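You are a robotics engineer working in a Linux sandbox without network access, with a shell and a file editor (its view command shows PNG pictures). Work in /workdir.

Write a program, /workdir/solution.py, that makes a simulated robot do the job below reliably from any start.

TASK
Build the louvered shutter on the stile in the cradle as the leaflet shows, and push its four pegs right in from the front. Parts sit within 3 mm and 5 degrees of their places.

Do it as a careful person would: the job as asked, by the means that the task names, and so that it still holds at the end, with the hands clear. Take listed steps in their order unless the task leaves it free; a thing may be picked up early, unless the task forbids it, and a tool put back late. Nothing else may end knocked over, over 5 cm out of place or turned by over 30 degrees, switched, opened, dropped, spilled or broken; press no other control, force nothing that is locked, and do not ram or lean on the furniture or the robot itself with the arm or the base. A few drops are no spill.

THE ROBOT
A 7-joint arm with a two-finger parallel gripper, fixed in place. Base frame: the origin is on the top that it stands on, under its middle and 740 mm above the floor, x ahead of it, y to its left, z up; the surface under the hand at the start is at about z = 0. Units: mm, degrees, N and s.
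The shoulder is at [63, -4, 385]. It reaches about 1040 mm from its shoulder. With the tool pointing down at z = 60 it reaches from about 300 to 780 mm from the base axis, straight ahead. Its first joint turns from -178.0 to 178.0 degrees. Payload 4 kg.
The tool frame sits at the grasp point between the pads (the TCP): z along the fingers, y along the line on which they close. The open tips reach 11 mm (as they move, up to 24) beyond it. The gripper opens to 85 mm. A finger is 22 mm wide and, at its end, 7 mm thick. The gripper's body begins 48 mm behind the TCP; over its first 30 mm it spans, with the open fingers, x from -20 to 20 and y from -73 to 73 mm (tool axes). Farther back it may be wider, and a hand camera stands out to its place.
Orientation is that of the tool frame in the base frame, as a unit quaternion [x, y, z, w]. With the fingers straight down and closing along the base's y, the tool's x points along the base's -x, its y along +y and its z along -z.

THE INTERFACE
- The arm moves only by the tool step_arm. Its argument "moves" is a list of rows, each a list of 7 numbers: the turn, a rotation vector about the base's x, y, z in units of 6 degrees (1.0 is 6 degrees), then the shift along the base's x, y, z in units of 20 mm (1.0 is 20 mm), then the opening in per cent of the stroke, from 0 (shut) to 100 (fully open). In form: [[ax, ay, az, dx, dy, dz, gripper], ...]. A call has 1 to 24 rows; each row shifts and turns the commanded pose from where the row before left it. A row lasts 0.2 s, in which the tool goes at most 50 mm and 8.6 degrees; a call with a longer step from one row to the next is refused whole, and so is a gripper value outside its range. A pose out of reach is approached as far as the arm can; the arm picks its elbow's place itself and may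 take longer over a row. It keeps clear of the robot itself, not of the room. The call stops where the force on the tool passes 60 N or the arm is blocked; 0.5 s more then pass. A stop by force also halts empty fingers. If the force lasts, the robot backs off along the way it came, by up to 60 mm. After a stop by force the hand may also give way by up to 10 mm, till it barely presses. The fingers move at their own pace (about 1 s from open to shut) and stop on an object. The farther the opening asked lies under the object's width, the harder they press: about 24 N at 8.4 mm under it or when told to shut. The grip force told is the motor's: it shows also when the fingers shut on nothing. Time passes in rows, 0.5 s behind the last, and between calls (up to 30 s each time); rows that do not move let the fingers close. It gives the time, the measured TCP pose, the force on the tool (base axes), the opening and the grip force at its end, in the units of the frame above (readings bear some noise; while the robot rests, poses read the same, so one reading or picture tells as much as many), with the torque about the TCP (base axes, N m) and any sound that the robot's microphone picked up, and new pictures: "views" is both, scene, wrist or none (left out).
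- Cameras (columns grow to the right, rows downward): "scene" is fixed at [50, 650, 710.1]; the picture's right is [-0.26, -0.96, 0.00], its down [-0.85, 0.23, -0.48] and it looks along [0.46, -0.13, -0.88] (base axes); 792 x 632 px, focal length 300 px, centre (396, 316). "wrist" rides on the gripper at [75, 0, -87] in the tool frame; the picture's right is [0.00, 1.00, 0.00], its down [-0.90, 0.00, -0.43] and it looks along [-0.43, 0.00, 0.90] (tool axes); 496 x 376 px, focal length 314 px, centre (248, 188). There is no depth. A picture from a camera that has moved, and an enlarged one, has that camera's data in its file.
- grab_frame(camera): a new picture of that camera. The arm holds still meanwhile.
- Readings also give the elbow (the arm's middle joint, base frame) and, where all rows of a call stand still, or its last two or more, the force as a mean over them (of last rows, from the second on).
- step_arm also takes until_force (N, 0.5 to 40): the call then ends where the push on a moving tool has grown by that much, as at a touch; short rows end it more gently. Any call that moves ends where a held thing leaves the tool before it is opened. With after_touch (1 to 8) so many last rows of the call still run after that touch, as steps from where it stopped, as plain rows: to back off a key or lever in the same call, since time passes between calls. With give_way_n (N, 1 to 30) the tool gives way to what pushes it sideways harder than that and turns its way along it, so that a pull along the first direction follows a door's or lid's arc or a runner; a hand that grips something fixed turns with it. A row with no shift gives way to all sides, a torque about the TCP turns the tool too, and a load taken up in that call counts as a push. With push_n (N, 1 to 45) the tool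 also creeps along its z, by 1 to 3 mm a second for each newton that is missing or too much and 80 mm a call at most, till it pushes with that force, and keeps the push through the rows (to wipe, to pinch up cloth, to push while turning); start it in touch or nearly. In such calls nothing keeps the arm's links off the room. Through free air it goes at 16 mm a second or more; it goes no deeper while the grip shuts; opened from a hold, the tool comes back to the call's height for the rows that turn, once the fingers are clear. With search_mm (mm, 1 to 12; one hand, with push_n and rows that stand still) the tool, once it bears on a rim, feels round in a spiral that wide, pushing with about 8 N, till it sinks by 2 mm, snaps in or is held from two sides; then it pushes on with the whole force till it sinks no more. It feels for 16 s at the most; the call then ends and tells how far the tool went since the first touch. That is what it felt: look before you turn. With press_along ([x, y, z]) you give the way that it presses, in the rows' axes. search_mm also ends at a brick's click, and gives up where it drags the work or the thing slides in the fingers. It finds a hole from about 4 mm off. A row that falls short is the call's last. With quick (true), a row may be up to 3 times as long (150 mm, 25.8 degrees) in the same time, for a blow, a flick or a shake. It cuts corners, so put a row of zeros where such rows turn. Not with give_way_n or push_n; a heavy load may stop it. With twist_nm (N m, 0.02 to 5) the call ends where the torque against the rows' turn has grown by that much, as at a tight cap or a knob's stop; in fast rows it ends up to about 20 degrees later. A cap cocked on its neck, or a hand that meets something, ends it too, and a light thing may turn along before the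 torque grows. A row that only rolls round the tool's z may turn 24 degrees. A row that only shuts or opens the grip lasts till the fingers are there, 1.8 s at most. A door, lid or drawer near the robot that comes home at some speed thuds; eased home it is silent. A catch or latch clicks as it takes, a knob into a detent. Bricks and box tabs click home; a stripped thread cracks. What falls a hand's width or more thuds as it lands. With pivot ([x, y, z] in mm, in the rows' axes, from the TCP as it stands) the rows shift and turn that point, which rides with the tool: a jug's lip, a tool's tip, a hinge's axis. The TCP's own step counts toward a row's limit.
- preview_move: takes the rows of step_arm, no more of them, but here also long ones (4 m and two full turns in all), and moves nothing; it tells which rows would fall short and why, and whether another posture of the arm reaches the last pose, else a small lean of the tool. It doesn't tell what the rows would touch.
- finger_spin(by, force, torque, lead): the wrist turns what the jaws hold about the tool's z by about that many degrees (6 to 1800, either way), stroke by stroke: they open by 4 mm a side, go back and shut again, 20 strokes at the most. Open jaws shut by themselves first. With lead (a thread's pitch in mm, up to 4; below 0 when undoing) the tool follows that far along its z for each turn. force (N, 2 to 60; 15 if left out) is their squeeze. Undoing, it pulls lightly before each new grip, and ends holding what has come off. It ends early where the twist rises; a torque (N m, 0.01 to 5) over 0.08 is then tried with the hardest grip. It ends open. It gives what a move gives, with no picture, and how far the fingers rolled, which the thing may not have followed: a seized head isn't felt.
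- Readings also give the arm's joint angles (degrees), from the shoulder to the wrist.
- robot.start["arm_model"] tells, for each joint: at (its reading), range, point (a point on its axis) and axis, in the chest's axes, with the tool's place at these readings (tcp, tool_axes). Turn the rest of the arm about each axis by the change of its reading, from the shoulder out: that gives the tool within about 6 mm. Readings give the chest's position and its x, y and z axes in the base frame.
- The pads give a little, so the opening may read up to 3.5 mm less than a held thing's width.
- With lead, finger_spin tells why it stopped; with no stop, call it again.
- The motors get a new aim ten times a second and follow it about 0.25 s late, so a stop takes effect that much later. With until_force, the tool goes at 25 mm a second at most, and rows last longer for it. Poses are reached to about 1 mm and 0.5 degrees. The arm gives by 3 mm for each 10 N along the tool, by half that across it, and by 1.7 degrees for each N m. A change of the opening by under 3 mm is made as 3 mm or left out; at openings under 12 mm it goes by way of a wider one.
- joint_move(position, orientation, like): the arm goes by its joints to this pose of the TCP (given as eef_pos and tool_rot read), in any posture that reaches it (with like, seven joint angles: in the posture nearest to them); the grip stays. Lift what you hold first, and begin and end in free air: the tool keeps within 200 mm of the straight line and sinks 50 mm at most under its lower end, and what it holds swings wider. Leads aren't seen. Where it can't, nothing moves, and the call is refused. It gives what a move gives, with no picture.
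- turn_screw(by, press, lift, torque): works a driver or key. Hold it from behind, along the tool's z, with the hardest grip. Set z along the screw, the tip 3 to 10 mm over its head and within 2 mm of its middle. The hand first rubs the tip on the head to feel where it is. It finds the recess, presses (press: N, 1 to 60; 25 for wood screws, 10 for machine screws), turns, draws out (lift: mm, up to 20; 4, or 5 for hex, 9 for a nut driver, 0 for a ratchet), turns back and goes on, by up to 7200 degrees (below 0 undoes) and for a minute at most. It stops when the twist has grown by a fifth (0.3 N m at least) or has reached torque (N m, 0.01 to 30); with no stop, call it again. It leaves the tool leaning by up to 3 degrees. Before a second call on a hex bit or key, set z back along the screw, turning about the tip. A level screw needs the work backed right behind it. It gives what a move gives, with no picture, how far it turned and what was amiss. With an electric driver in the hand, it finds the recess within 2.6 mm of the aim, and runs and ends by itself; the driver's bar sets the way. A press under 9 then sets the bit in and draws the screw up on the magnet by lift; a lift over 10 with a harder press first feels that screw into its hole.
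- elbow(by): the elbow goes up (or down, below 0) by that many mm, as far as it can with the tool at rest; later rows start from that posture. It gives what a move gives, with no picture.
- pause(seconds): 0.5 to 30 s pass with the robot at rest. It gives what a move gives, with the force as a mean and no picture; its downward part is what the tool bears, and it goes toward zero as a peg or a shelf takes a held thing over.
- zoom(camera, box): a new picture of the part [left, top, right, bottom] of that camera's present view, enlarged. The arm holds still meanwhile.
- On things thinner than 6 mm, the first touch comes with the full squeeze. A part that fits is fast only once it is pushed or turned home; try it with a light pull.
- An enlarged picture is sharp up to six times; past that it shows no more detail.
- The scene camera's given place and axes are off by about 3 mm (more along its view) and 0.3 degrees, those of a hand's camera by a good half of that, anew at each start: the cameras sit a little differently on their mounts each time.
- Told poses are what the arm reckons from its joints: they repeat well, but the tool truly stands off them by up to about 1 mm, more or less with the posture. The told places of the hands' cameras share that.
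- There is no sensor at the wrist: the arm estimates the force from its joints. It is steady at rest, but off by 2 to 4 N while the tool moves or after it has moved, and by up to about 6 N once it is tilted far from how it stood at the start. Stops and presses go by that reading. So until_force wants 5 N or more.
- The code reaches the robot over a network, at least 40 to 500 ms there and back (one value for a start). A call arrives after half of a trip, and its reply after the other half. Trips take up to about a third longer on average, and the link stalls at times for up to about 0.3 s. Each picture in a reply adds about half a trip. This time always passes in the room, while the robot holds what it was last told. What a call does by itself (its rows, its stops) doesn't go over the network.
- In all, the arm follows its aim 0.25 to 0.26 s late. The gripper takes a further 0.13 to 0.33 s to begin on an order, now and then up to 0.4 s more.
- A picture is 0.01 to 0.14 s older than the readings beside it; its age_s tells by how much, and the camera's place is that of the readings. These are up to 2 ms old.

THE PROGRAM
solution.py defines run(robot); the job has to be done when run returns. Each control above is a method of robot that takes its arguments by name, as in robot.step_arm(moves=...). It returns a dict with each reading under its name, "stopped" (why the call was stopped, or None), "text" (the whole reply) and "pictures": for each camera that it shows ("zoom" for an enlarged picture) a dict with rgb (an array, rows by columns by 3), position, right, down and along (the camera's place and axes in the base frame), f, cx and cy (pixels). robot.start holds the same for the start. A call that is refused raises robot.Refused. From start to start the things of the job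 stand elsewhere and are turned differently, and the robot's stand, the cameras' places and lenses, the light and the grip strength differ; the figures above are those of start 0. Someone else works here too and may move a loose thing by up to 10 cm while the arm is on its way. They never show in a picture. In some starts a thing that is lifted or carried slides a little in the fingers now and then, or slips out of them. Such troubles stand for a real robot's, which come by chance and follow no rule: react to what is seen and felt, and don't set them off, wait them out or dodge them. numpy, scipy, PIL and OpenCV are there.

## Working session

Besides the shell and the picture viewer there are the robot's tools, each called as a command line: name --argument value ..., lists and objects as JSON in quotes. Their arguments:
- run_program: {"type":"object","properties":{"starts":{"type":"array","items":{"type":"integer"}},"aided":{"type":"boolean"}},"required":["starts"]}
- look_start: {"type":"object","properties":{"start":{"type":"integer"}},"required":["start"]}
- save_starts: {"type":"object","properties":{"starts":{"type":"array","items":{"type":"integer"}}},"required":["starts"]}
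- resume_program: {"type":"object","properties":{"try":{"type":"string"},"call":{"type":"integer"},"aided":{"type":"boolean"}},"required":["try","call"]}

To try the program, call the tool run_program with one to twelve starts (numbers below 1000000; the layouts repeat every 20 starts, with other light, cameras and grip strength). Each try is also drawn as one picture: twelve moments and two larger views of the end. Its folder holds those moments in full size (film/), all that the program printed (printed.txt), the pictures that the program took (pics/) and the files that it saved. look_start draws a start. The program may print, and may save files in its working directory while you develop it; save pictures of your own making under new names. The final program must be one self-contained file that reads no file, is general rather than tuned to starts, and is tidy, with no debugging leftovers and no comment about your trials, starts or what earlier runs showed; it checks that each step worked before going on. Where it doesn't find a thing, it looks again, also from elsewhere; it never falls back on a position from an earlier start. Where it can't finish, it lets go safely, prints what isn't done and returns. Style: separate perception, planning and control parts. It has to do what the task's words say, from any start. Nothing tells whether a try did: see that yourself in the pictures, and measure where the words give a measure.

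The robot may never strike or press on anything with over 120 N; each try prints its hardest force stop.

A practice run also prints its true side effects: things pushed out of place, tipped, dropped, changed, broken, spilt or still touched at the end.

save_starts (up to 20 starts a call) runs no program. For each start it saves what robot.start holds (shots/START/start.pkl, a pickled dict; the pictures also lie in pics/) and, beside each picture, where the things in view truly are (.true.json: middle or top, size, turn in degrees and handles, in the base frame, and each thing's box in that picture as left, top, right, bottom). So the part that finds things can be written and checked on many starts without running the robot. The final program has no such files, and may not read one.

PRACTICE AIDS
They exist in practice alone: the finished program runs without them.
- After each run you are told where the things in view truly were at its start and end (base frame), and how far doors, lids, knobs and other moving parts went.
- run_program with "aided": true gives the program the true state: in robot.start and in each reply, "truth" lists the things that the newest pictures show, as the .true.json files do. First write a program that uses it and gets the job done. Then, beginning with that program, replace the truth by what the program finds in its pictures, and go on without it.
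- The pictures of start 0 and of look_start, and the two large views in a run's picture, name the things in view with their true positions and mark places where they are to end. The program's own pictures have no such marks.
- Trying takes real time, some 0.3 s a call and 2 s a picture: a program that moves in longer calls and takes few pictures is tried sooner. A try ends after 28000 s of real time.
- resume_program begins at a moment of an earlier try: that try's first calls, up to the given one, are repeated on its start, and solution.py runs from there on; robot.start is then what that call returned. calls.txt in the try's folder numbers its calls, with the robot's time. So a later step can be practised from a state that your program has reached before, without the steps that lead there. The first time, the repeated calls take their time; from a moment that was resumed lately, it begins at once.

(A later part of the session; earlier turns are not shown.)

```bash
cd /workdir && cat src/n_look.py src/p_hand.py src/r_job.py; cat dev/build.sh dev/hook.py
```

```text
class Lookout:
    """Takes the hand camera about and keeps the world up to date."""

    OVERVIEW = ((-380, -90), (400, -30), (200, 150), (0, -100))
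    SECOND_OVERVIEW = ((-200, 120), (-200, -170), (250, -150), (420, 120), (0, 150))
    UNKNOWN = Solid.box((-2000, 2000), (-2000, 2000), (0, 300))

    def __init__(self, arm):
        self.arm, self.planner, self.world = arm, arm.planner, arm.planner.world
        self.table = None

    def look_at(self, points, distance, enlarged=False, **options):
        """A list with a view of the points, or an empty one if the arm can't get to see them."""
        points = np.atleast_2d(points)
        for pose in self.planner.viewpoints(points, distance, self.arm.joints, self.arm.opening, **options)[:3]:
            try:
                self.arm.travel(pose)
            except Setback:
                continue
            return [self.arm.view(points if enlarged else None)]
        return []

    def overview(self, places):
        """Views from high up of places on the table, given in the lower stile's frame."""
        return [view for x, y in places for view in self.look_at(self.world.stile([x, y, -36]), 560)]

    def find_cradle(self):
        """Looks round until the lower stile is seen, and returns that view."""
        foot = self.planner.kinematics.shoulder * [1, 1, 0]
        for angle in (30, -10, 70, -50, 110):
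            centre = foot + 350 * heading(angle)
            for view in self.look_at(centre, 560):
                self.world.stile = find_lower_stile(view, centre, foot)
                if self.world.stile is not None:
                    return view
        raise Setback("the cradle is not to be seen")

    def first_survey(self):
        """Finds the cradle and the leaflet, calibrates the camera on the lower stile, and finds the parts."""
        arm, world = self.arm, self.world
        world.fixtures["leaflet"] = self.UNKNOWN
        views = [self.find_cradle(), *self.overview(self.OVERVIEW)]
        self.table = np.median([table_colour(view) for view in views], axis=0)
        leaflet = find_leaflet(views, self.table, world.stile)
        if leaflet is None:
            views += self.overview(self.SECOND_OVERVIEW)
            leaflet = find_leaflet(views, self.table, world.stile)
        world.fixtures["leaflet"] = Solid() if leaflet is None else LEAFLET.at(leaflet)
        close = [view for yaw in (0, -80, 80)
                 for view in self.look_at(world.stile(18 * EZ), 300, yaws=(yaw, yaw - 15, yaw + 15))]
        arm.mount, world.stile = calibrate(views + close, world.stile)
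        world.fixtures["cradle"] = CRADLE.at(world.stile)
        world.built = [Part(LOWER_STILE, world.stile)]
        for view in views:
            view.remount(arm.mount)
        self.survey(views)
        world.mark_table()

    def survey(self, views=None):
        """Finds all loose parts anew, from further places too if some are missing."""
        world = self.world
        views = views or self.overview(self.OVERVIEW)
        if not self._find_loose(views):
            self._find_loose(views + self.overview(self.SECOND_OVERVIEW))

    def _find_loose(self, views):
        """True if no part is missing."""
        world = self.world
        hidden = sum([part.solid for part in world.built[1:]], STAND + world.fixtures["leaflet"])
        taken = [part.kind for part in world.built + [self.arm.held] if part is not None]
        wanted = {kind: kind.count - taken.count(kind) for kind in (UPPER_STILE, RAIL, SLAT, PEG)}
        world.loose = []
        for kind, count in wanted.items():
            if count:
                world.loose += find_parts(views, kind, count, self.table, world.stile(-30 * EY), world.solid(), hidden)
        return len(world.loose) == sum(wanted.values())


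class Porter:
    """Picks parts up and lays them down."""

    def __init__(self, arm, handling):
        self.arm, self.handling, self.world = arm, handling, handling.world

    def fetch(self, kind, grips):
        """Gets a part of this kind into one of the grips, by way of a better place if need be."""
        parts = self.world.all_of(kind)
        if not parts:
            raise Setback(f"no {kind.name} is to be seen")
        picks = self.handling.picks([part for part in parts if kind is not SLAT or part.pose.p[2] > 30], grips)
        if not picks or picks[0].cost > 4:
            pick, rest = self.handling.transfer(parts, grips)
            self.take(pick)
            picks = self.handling.picks([self.lay(rest)], grips)
        if not picks:
            raise Setback(f"the {kind.name} lies badly")
        self.take(picks[0])

    def take(self, pick):
        """Looks at the part from just above, grips it and lifts it."""
        arm, part, grip = self.arm, pick.part, pick.grip
        obstacles = self.world.solid(part)
        arm.travel(pick.hover, grip.opening)
        fit = fit_lying([arm.view()], part.kind, pick.stance, obstacles, (6.0, 3.0, 1.5, 0.7))
        if fit.support < 0.5:
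            raise Setback(f"the {part.kind.name} is not where it was")
        part.pose = fit.pose
        pick = self.handling.pick(part, fit.pose, grip, obstacles)
        if not np.isfinite(pick.cost):
            raise Setback(f"the {part.kind.name} can't be gripped as planned")
        if np.linalg.norm(pick.hover.p - arm.aim.p) > 3:
            arm.move(pick.hover)
        if not arm.feel(pick.tool):
            raise Setback(f"something is in the way of the fingers at the {part.kind.name}")
        if not grip.width - 5 < arm.set_opening(0) < grip.opening - 5:
            arm.set_opening(grip.opening)
            raise Setback(f"the fingers missed the {part.kind.name}")
        self.world.loose.remove(part)
        arm.held = Part(part.kind, grip.closed.inverse().shifted(arm.pose.local(pick.tool.p) * [1, 0, 1]))
        arm.held_width = arm.width
        arm.move(pick.hover.shifted(10 * EZ))

    def check_hold(self, view):
        """Finds how the part sits in the fingers now."""
        arm = self.arm
        fit = fit_held([view], arm.held, arm.pose, self.world.solid())
        if fit.support < 0.35:
            raise Setback(f"the {arm.held.kind.name} has shifted in the fingers")
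        arm.held.pose = arm.pose.inverse() @ fit.pose

    def lay(self, rest):
        """Lays the held part down, and returns it as it lies."""
        arm, ground = self.arm, self.world.solid()
        hover = arm.holding_at(rest.shifted(max(35.0, 55.0 - rest.p[2] + arm.held.kind.half[2]) * EZ))
        arm.travel(hover)
        view = arm.view()
        self.check_hold(view)
        if arm.held.kind is SLAT and rest.p[2] > 30:
            stage = self.world.all_of(UPPER_STILE)[0]
            fit = fit_lying([view], UPPER_STILE, stage.pose, self.world.solid(stage) + arm.carried.solid)
            if fit.support < 0.5:
                raise Setback("the upper stile is not where it was")
        arm.feel(arm.holding_at(rest.shifted(0.3 * EZ)))
        part = arm.release(10)
        part.pose = settled(part.kind, part.pose, ground)
        self.world.loose.append(part)
        arm.move(hover)
        return part


# =============================================================================
# The job
# =============================================================================


class Builder:
    """The steps of the leaflet."""

    def __init__(self, robot):
        self.world = World()
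        planner = Planner(Kinematics(robot.start), self.world)
        self.arm, self.handling = Arm(robot, planner), Handling(planner)
        self.lookout, self.porter = Lookout(self.arm), Porter(self.arm, self.handling)

    def sight(self, hole):
        """Sees the held part and the lower stile round a hole in one picture; returns the stile's pose."""
        arm, lower = self.arm, self.world.built[0]
        held = arm.carried
        ends = held.kind.solid.corners().reshape(-1, 3)
        ends[:, 0] = np.maximum(ends[:, 0], -10)
        view = arm.view(np.vstack([held.pose(ends), hole + 30 * np.array([lower.pose.x, -lower.pose.x])]))
        self.porter.check_hold(view)
        fit = fit_built([view], lower, self.world.solid(lower) + arm.carried.solid)
        return fit.pose if fit.support > 0.4 else lower.pose

    def stand_in_stile(self, aim_for, depth):
        """Brings the held part over its hole from the front and lowers it by the hole's depth.

        `aim_for` gives the part's final pose for a pose of the lower stile.
        """
        arm, stile = self.arm, self.world.stile
        aside = -22 * stile.y
        for attempt in range(3):
            seat = aim_for(self.world.stile)
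            standoff = arm.holding_at(seat.shifted((depth + 8) * EZ + aside))
            arm.move(standoff) if attempt else arm.travel(standoff)
            seat = aim_for(self.sight(stile([stile.local(seat.p)[0], 0, 18])))
            arm.move(*(arm.holding_at(seat.shifted((depth + height) * EZ)) for height in (8, 4)), step=12)
            arm.feel(arm.holding_at(seat.shifted(-0.5 * EZ)), step=3)
            if arm.carried.pose.p[2] < seat.p[2] + min(4, depth - 4):
                return
            arm.move(arm.holding_at(seat.shifted((depth + 8) * EZ)))
        raise Setback(f"the {arm.held.kind.name} does not go in")

    def let_go(self, seat):
        """Leaves the held part in its seat and backs away."""
        arm = self.arm
        self.world.built.append(Part(arm.release(RELEASE_SLACK).kind, seat))
        arm.move(arm.aim.shifted(-12 * arm.aim.z), arm.aim.shifted(-45 * arm.aim.z), step=12)

    def set_rail(self, mortise):
        lead_in = 40 * EZ
        seats = rail_seats(self.world.stile, mortise)
        self.porter.fetch(RAIL, self.handling.usable(RAIL_GRIPS, seats, lead_in))
        grip_pose = self.arm.held.pose.inverse()
        side = np.argmin([self.handling.seat_cost(grip_pose, RAIL.width + 6, seat, lead_in) for seat in seats])
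        self.stand_in_stile(lambda stile: rail_seats(stile, mortise)[side], 27)
        self.let_go(seats[side])

    def set_slat(self, slot):
        arm, seat = self.arm, slat_seat(self.world.stile, slot)
        self.porter.fetch(SLAT, [self.handling.slat_grip(slot)])

        def aim_for(stile):
            return self.handling.slat_release(stile, slot, arm.held.pose.inverse())[1]

        self.stand_in_stile(aim_for, SLOT_DEPTH - (aim_for(self.world.stile).p[2] - seat.p[2]))
        self.let_go(seat)

    def steps(self):
        """The job as a list of named steps."""
        return ([("finding the parts", self.lookout.first_survey)]
                + [(f"rail {i + 1}", functools.partial(self.set_rail, i)) for i in range(2)]
                + [(f"slat {i + 1}", functools.partial(self.set_slat, i)) for i in range(10)])

    def recover(self):
        """Gets the hand clear and empty, and looks at the table anew."""
        arm = self.arm
        arm.aim = arm.pose
        arm.move(arm.aim.shifted(50 * EZ))
        self.lookout.survey()
        if arm.held is not None:
            self.porter.lay(self.handling.rests(arm.carried)[0])

    def attempt(self, name, step):
        for attempt in range(4):
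            try:
                if attempt and self.world.built:
                    self.recover()
                step()
                return True
            except Setback as setback:
                print(f"{name}: {setback}")
        return False


def run(robot):
    builder = Builder(robot)
    steps = builder.steps()
    for index, (name, step) in enumerate(steps):
        if not builder.attempt(name, step):
            print("Not done:", ", ".join(name for name, _ in steps[index:]))
            return
#!/bin/bash
# usage: build.sh final | build.sh 'python lines'
cd /workdir
if [ "$1" = final ]; then cat src/*.py > solution.py; else (cat src/*.py dev/dbg.py dev/hook.py; echo "$1"; shift; for f in "$@"; do cat $f; done) > solution.py; fi
python3 -c "exec(compile(open('/workdir/solution.py').read(),'solution.py','exec'))"
# ---- development hooks: logging, checkpoints
import traceback
KINDS={k.name:k for k in (UPPER_STILE,RAIL,SLAT,PEG,LOWER_STILE)}
class Proxy:
    def __init__(s,r,n=0): s.r=r; s.start=r.start; s.n=n; s.t=r.start['time']; s.last=None
    def __getattr__(s,name):
        f=getattr(s.r,name)
        def g(**k):
            s.n+=1; out=f(**k); s.t=out.get('time',s.t) or s.t; s.last=out
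            if name in('grab_frame','zoom'): s.lastpic=s.n
            if out.get('stopped'): log('STOP',out['stopped'][:150],'F',out.get('ft_force'))
            for line in out.get('text','').split('\n'):
                if 'sound' in line.lower() or 'heard' in line.lower(): log('SOUND',line[:200])
            return out
        return g
PX=None; B=None; LOGF=None
def log(*a):
    global LOGF
    if LOGF is None: LOGF=open('log.txt','w')
    print('[%d %.0f]'%(PX.n,PX.t),*a,file=LOGF,flush=True)
def wrap(cls,name,after):
    f=getattr(cls,name) if cls else globals()[name]
    def g(*a,**k):
        r=f(*a,**k); after(r,*a,**k); return r
    setattr(cls,name,g) if cls else globals().__setitem__(name,g)
def logfit(tag):
    def after(fit,views,*a,**k):
        if len(views)!=1 and tag=='lying': return
        guess={'lying':lambda:a[1],'held':lambda:a[1]@a[0].pose,'built':lambda:a[0].pose}[tag]()
        kind=a[0] if tag=='lying' else a[0].kind
        log('fit',tag,kind.name,pp(fit.pose,guess),'sup %.2f n %d'%(fit.support,fit.count))
        try: Image.fromarray(fit_image(fit)).save('f%03d_%s_%s.jpg'%(PX.n,tag,kind.name.split()[0]),quality=88)
        except Exception as e: log('draw',e)
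    return after
if 'NOHOOK' not in globals():
    wrap(None,'fit_lying',logfit('lying')); wrap(None,'fit_held',logfit('held')); wrap(None,'fit_built',logfit('built'))
    wrap(Arm,'feel',lambda r,s,goal,*a,**k: log('feel',r,'err',(s.pose.p-goal.p).round(1),'F',s.force))
    wrap(Arm,'travel',lambda r,s,goal,*a,**k: log('travel',goal.p.round(),'err',(s.pose.p-goal.p).round(1),'q',s.joints.round().astype(int)) if np.linalg.norm(s.pose.p-goal.p)>1.5 or VERB else None)
    wrap(Arm,'set_opening',lambda r,s,o: log('opening',round(o,1),'->',r,'grip',s.reading['grip_force']))
VERB=False
def P2(p): return None if p is None else (p.p,p.R)
def dump(b,name):
    w,a=b.world,b.arm
    parts=lambda L:[(p.kind.name,P2(p.pose)) for p in L]
    d=dict(n=PX.n,fix={k:(v.centres,v.halves,v.axes) for k,v in w.fixtures.items()},loose=parts(w.loose),built=parts(w.built),stile=P2(w.stile),outline=w.table_outline,
      aim=P2(a.aim),opening=a.opening,mount=P2(a.mount),held=parts([a.held]) if a.held else None,hw=a.held_width,table=b.lookout.table,
      start={k:v for k,v in START.items() if k!='pictures'}|{'pictures':{'wrist':START['pictures']['wrist']}})
    pickle.dump(d,open('ck_%s.pkl'%name.replace(' ',''),'wb'))
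def restore(robot,path):
    global START
    d=pickle.load(open(path,'rb')); now=robot.start; START=robot.start=d['start']; robot.n=d['n']
    b=Builder(robot); w,a=b.world,b.arm; parts=lambda L:[Part(KINDS[n],Pose(*p)) for n,p in L]
    w.fixtures={k:Solid(*v) for k,v in d['fix'].items()}; w.loose=parts(d['loose']); w.built=parts(d['built']); w.stile=Pose(*d['stile']); w.table_outline=d['outline']
    a.aim=Pose(*d['aim']); a.opening=d['opening']; a.mount=Pose(*d['mount']); a.held=parts(d['held'])[0] if d['held'] else None; a.held_width=d['hw']; b.lookout.table=d['table']
    a.reading=now if 'eef_pos' in now and 'joint angles' in now else robot.pause(seconds=0.5)
    return b
RESUME=None; UNTIL=None; AFTER=None
_print=print
def print(*a,**k):
    _print(*a,**k)
    if 'file' not in k and PX is not None: log('PRINT',*a)
def run(robot):
    global PX,B,START
    PX=robot=Proxy(robot); START=robot.start
    B=builder=restore(robot,RESUME[0]) if RESUME else Builder(robot)
    steps=builder.steps(); names=[n for n,_ in steps]
    try:
        for name,step in steps[names.index(RESUME[1]) if RESUME else 0:names.index(UNTIL) if UNTIL else None]:
            log('=====',name)
            if builder.world.stile is not None: dump(builder,name)
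            if not builder.attempt(name,step): print('FAILED at',name); break
        else:
            dump(builder,'end')
            if AFTER: AFTER(builder)
    except Exception: print(traceback.format_exc())
    print('calls',PX.n,'time',PX.t)
```

```bash
cd /workdir && cat src/c_view.py
```

```text
# =============================================================================
# Perception
# =============================================================================

CHANNELS = np.array([[1 / 3, 1 / 3, 1 / 3], [0.8, 0.0, -0.8], [1.0, -1.0, 0.0]], np.float32)


class View:
    """A picture with its camera, corrected by the camera's measured mounting error."""

    def __init__(self, picture, mount=Pose(), hand=Solid()):
        self.rgb = np.asarray(picture["rgb"], np.float32)
        self.channels = self.rgb @ CHANNELS.T
        self.told = Pose(picture["position"], axes_from(picture["along"], np.asarray(picture["down"])))
        self.camera = self.told @ mount
        self.f = picture["f"]
        self.centre = np.array([picture["cx"], picture["cy"]])
        self.size = np.array(self.rgb.shape[1::-1])
        self.clear = self.free_of(hand.grown(1.5))

    def remount(self, mount):
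        self.camera = self.told @ mount

    def project(self, points, camera=None):
        local = (camera or self.camera).local(points)
        return self.centre + self.f * local[..., :2] / np.maximum(local[..., 2:], 1.0)

    def inside(self, pixels, margin=2.0):
        return np.all((pixels > margin) & (pixels < self.size - margin), axis=-1)

    def box_round(self, points, camera):
        """The part of the picture, of the same shape, that shows the points to this camera with a margin."""
        pixels = self.project(points, camera)
        size = self.size * np.clip(((np.ptp(pixels, axis=0) + 16) / self.size).max(), 1 / 5, 1)
        corner = np.clip((pixels.min(axis=0) + pixels.max(axis=0) - size) / 2, 0, self.size - size)
        return [int(round(value)) for value in (*corner, *(corner + size))]

    def free_of(self, solid):
        """A map of the picture that is 0 where the solid shows and 1 elsewhere."""
        free = np.ones(self.rgb.shape[:2], np.uint8)
        for corners in solid.corners():
            if self.camera.local(corners)[:, 2].min() > 5:
                cv2.fillConvexPoly(free, cv2.convexHull(self.project(corners).astype(np.int32)), 0)
        return free.astype(np.float32)

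    @staticmethod
    def sample(image, pixels):
        """Values of the picture, or of a map of its size, at a 2-D array of pixels."""
        grid = np.asarray(pixels, np.float32) - 0.5
        return cv2.remap(image, grid[..., 0], grid[..., 1], cv2.INTER_LINEAR, borderMode=cv2.BORDER_REPLICATE)

    def shows(self, points, obstacles=Solid()):
        """Whether each point lies in the picture, hidden by neither the hand nor the obstacles."""
        pixels = self.project(points)
        clear = self.sample(self.clear, pixels[None])[0] > 0.99
        return self.inside(pixels, 3) & clear & ~obstacles.grown(-0.9).hides(self.camera.p, points)


class EdgeMatches:
    """Where the edges of a part, expected at a pose, really lie in a view.

    `lighter` says that the part is lighter than what lies behind it; holes are always darker.
    """

    MIN_CONTRAST = 4.0
    BLEED = 0.36  # Pixels by which the lighter side of a strong edge spreads into the darker.

    def __init__(self, view, kind, pose, reach, obstacles, lighter):
        outline = kind.outline
        sight = unit(pose.local(view.camera.p) - outline.points)
        outline = outline.where((np.sum(sight * outline.seen, axis=1) > 0.25 * outline.rim)
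                                & (np.sum(sight * outline.unseen, axis=1) <= 0))
        outline = outline.where(view.shows(pose(outline.points), obstacles + kind.solid.at(pose)))
        self.view, self.outline, self.expected = view, outline, len(outline.points)
        self.found, self.across, self.scale = np.empty((0, 2)), np.empty((0, 2)), np.empty(0)
        if self.expected:
            self._search(pose, reach, outline.rim | lighter)

    def _search(self, pose, reach, darker_outside):
        view, outline = self.view, self.outline
        points = pose(outline.points)
        pixels = view.project(points)
        along = unit(view.project(points + outline.along @ pose.R.T) - pixels)
        across = along[:, ::-1] * [1, -1]
        outward = view.project(points + outline.outward @ pose.R.T) - pixels
        across *= np.where(np.sum(across * outward, axis=1) < 0, -1, 1)[:, None]
        scale = view.f / view.camera.local(points)[:, 2]
        span = max(1.5, reach * np.median(scale))
        offsets = np.arange(-np.ceil(span) - 2, np.ceil(span) + 2.1, 0.5)
        line = pixels[:, None] + offsets[None, :, None] * across[:, None]
        width = np.clip(0.6 * np.median(scale), 0.7, 4.0)
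        profile = np.mean([view.sample(view.channels, line + k * width * along[:, None])
                           for k in (-1, -0.5, 0, 0.5, 1)], axis=0)
        slope = cv2.GaussianBlur(np.gradient(profile, 0.5, axis=1), (7, 1), 1.2)
        strength = np.linalg.norm(slope, axis=2)
        usable = (slope[..., 0] * darker_outside[:, None] <= 0) & view.inside(line, 1)
        score = np.where(usable & (view.sample(view.clear, line) > 0.5), strength, 0.0)
        peaks = np.zeros_like(score, bool)
        peaks[:, 2:-2] = (strength[:, 2:-2] >= strength[:, 1:-3]) & (strength[:, 2:-2] > strength[:, 3:-1])
        merit = np.where(peaks, np.sqrt(score) * np.exp(-0.5 * (offsets / span) ** 2), 0.0)
        best = np.clip(merit.argmax(axis=1), 1, len(offsets) - 2)
        rows = np.arange(len(best))
        before, top, after = (strength[rows, best + k] for k in (-1, 0, 1))
        shift = np.clip(0.5 * (before - after) / np.minimum(before - 2 * top + after, -1e-6), -1, 1)
        good = (merit[rows, best] > 0) & (top > self.MIN_CONTRAST)
        inner, outer = (profile[rows, np.clip(best + k, 0, len(offsets) - 1), 0] + 1 for k in (-4, 4))
        bleed = self.BLEED * np.tanh(np.log(inner / outer))
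        self.found = (pixels + (offsets[best] + 0.5 * shift - bleed)[:, None] * across)[good]
        self.outline, self.across, self.scale = outline.where(good), across[good], scale[good]

    def misses(self, pose, camera=None):
        """How far, in pixels, each edge point at this pose lies from its match."""
        pixels = self.view.project(pose(self.outline.points), camera)
        return np.sum((pixels - self.found) * self.across, axis=1)


def robust(misses, worth=60):
    """Residuals that discount outliers and together count as no more than `worth` readings."""
    return np.sign(misses) * np.sqrt(np.log1p(misses ** 2) * min(1.0, worth / len(misses)))


class Fit:
    """A part's pose, refined from a guess until its outline lies on the pictures' edges.

    `freedom` gives, for the part's three shifts and three turns, how far the guess may be
    off; zero holds that coordinate. `support` is the share of the visible outline that
    ends up on an edge, and `count` the number of points that do.
    """

    def __init__(self, views, kind, guess, freedom, reaches=(4.0, 2.0, 0.8), obstacles=Solid(), lighter=False):
        freedom = np.asarray(freedom, float)
        free, change = freedom > 0, np.zeros(6)
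        self.pose, self.support, self.count = guess, 0.0, 0
        for reach in reaches:
            self.matches = [EdgeMatches(view, kind, self.pose, reach, obstacles, lighter) for view in views]
            if sum(len(m.found) for m in self.matches) < 8:
                return
            noise = np.concatenate([np.maximum(0.4, 0.15 * reach * m.scale) for m in self.matches])

            def residuals(values):
                change[free] = values
                pose = guess.nudged(change)
                misses = np.concatenate([m.misses(pose) for m in self.matches])
                return np.concatenate([robust(misses / noise), values / freedom[free]])

            change[free] = least_squares(residuals, change[free], x_scale=freedom[free], max_nfev=20, ftol=1e-4).x
            self.pose = guess.nudged(change)
        self.close = [np.abs(m.misses(self.pose)) < np.maximum(0.9, 0.3 * m.scale) for m in self.matches]
        self.count = int(sum(close.sum() for close in self.close))
        self.support = self.count / max(1, sum(m.expected for m in self.matches))


def calibrate(views, stile):
    """The hand camera's mounting error and the lower stile's pose, from several views of it."""
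    fits = [Fit([view], LOWER_STILE, stile, (5, 5, 5, 0.5, 0.5, 1), lighter=True) for view in views]
    matches = [fit.matches[0] for fit in fits if fit.support > 0.5]
    doubt = np.array([2, 2, 2, 0.2, 0.2, 0.2, 10, 10, 0.5, 0.05, 0.05, 2])

    def residuals(values):
        mount, pose = Pose().nudged(values[:6]), stile.nudged(values[6:])
        return np.concatenate([values / doubt]
                              + [robust(m.misses(pose, m.view.told @ mount) / 1.5) for m in matches])

    values = least_squares(residuals, np.zeros(12), x_scale=doubt).x
    return Pose().nudged(values[:6]), stile.nudged(values[6:])


# -----------------------------------------------------------------------------
# Finding parts from above.

def ramp(values, low, high):
    return np.clip((values - low) / (high - low), 0, 1)


def colour_map(rgb, colour, table):
    """How well each pixel, from 0 to 1, has the named colour, judged against the table's."""
    relative = (cv2.GaussianBlur(rgb, (3, 3), 0.6) + 1) / table.astype(np.float32)
    total = relative.sum(axis=2)
    light = np.log(total / 3)
    warm, red = ((relative[..., 0] - relative[..., channel]) / total for channel in (2, 1))
    if colour == "bright":
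        return ramp(light, 0.0, 1.0)
    if colour == "cream":
        return ramp(light, 0.2, 0.5) * ramp(warm, 0.17, 0.12)
    if colour == "white":
        return ramp(light, 0.3, 0.6) * ramp(warm, 0.08, 0.05)
    if colour == "yellow":
        return ramp(light, 0.0, 0.3) * ramp(warm, 0.1, 0.17)
    if colour == "brown":
        return ramp(light, 0.65, 0.4) * ramp(red, 0.025, 0.06)
    return ramp(light, 0.4, 0.25) * ramp(warm, 0.08, 0.05)


def table_colour(view):
    """The commonest dark grey in a view of the table."""
    pixels = view.rgb[view.clear > 0]
    light = pixels.mean(axis=1)
    grey = np.ptp(pixels, axis=1) < 0.3 * light
    return np.median(pixels[grey & (light < 1.25 * np.percentile(light[grey], 30))], axis=0)


class Plan:
    """A map, seen from above, of where the views show a pattern's colour at some level."""

    def __init__(self, views, pattern, table, level, centre, radius, obstacles=Solid()):
        ticks = np.arange(-radius, radius, pattern.cell)
        self.pattern = pattern
        self.points = np.stack(np.meshgrid(centre[0] + ticks, centre[1] + ticks, [level]), axis=-1)[:, :, 0]
        total, weight = np.zeros((2, len(ticks), len(ticks)), np.float32)
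        for view in views:
            pixels = view.project(self.points)
            steep = unit(view.camera.p - self.points)[..., 2] ** 4
            share = view.inside(pixels) * view.sample(view.clear * view.free_of(obstacles), pixels) * steep
            total += share * view.sample(colour_map(view.rgb, pattern.colour, table), pixels)
            weight += share
        self.likeness = (total / np.maximum(weight, 0.01) - 0.5) * (weight > 0.01)

    def _kernel(self, patches, angle, size):
        cell = self.pattern.cell
        ticks = (np.arange(2 * size + 1) - size) * cell
        x = ticks[None] * cos(angle) + ticks[:, None] * sin(angle)
        y = ticks[:, None] * cos(angle) - ticks[None] * sin(angle)
        kernel = np.zeros(x.shape, np.float32)
        for x0, x1, y0, y1 in patches:
            cover = ramp(np.minimum(np.minimum(x - x0, x1 - x), np.minimum(y - y0, y1 - y)) / cell, -0.5, 0.5)
            kernel += cover / cover.sum() / len(patches)
        return kernel

    def candidates(self, least, most):
        """Scores, from 0 to 1, and poses at which the map looks like the pattern, best first."""
        pattern = self.pattern
        extent = np.abs(pattern.face + pattern.around).max()
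        size = int(1.2 * extent / pattern.cell) + 1
        best, angles = np.zeros((2, *self.likeness.shape), np.float32)
        for angle in np.arange(0, 180 if pattern.reversible else 360, np.degrees(2 * pattern.cell / extent)):
            kernel = self._kernel(pattern.face, angle, size) - self._kernel(pattern.around, angle, size)
            score = cv2.filter2D(self.likeness, -1, kernel, borderType=cv2.BORDER_CONSTANT)
            angles[score > best] = angle
            best = np.maximum(best, score)
        peaks = np.argwhere((best > least) & (best == cv2.dilate(best, np.ones((9, 9)))))
        peaks = sorted(map(tuple, peaks), key=lambda peak: -best[peak])[:most]
        return [(best[peak], Pose(self.points[peak], turn(angles[peak] * EZ))) for peak in peaks]


def find_lower_stile(view, centre, robot_place):
    """The pose of the stile in the cradle, with its front (-y) away from the robot, or None."""
    plan = Plan([view], LOWER_STILE.pattern, table_colour(view), 54, centre, 420)
    fits = [Fit([view], LOWER_STILE, pose.shifted(-18 * EZ), (5, 5, 0, 0, 0, 1.5), lighter=True)
            for _, pose in plan.candidates(0.1, 4)]
    fits = [fit for fit in fits if fit.support > 0.55 and fit.count > 150]
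    if not fits:
        return None
    pose = max(fits, key=lambda fit: fit.support).pose
    return pose if pose.local(robot_place)[1] > 0 else pose.reversed()


def find_leaflet(views, table, stile):
    """The pose of the leaflet's lower edge, which faces the cradle, or None."""
    plan = Plan(views, LEAFLET_FOOT, table, 0, stile([150, 150, 0]), 480, STAND)
    return next((pose for _, pose in plan.candidates(0.55, 8) if pose.local(stile.p)[1] < 0), None)


def fit_lying(views, kind, guess, ground, reaches=(4.0, 2.0, 0.8)):
    """The fit of a part that lies on the ground's solids near a guess, askew if nothing else fits."""
    fit = Fit(views, kind, settled(kind, guess, ground), (5, 5, 0, 0, 0, 5), reaches[:-1], ground)
    fit = Fit(views, kind, settled(kind, fit.pose, ground), (2, 2, 0, 0, 0, 1), reaches[-2:], ground)
    if fit.support > 0.55:
        return fit
    askew = Fit(views, kind, fit.pose, (3, 3, 3, 8, 3, 3), reaches, ground)
    return askew if askew.support > fit.support + 0.15 else fit


def fit_held(views, held, tool, obstacles):
    """The fit of a held part, which can slide and turn only in the plane of the pads."""
    freedom = (3, 0.3, 2, 0.5, 3, 0.4)
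    if abs(held.pose.y[1]) < 0.5:
        freedom = (0.3, 3, 2, 5, 1, 1)
    return Fit(views, held.kind, tool @ held.pose, freedom, (4.0, 1.5, 0.7), obstacles)


def fit_built(views, part, obstacles):
    """The fit of a stile that is in its place, which shows the small errors of the hand's pose there."""
    return Fit(views, part.kind, part.pose, (1.5, 1.5, 0.7, 0, 0, 0.1), (2.5, 1.2, 0.6), obstacles)


def find_parts(views, kind, count, table, centre, ground, hidden):
    """Up to `count` loose parts of a kind; the hidden solids are left out of the pictures."""
    guesses = [guess for level in kind.pattern.levels
               for guess in Plan(views, kind.pattern, table, level, centre, 660, hidden).candidates(0.5, count + 4)]
    found = []
    for score, guess in sorted(guesses, key=lambda guess: -guess[0]):
        if any(part.solid.distance(guess.p[None] * [1, 1, 0] + part.pose.p * EZ)[0] < 0
               and (kind is PEG or abs(part.pose.x @ guess.x) > 0.95) for _, part in found):
            continue
        fit = fit_lying(views, kind, guess, ground)
        if score + fit.support > 1.15:
            found.append((score + fit.support, Part(kind, fit.pose)))
    return [part for _, part in sorted(found, key=lambda item: -item[0])[:count]]
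```

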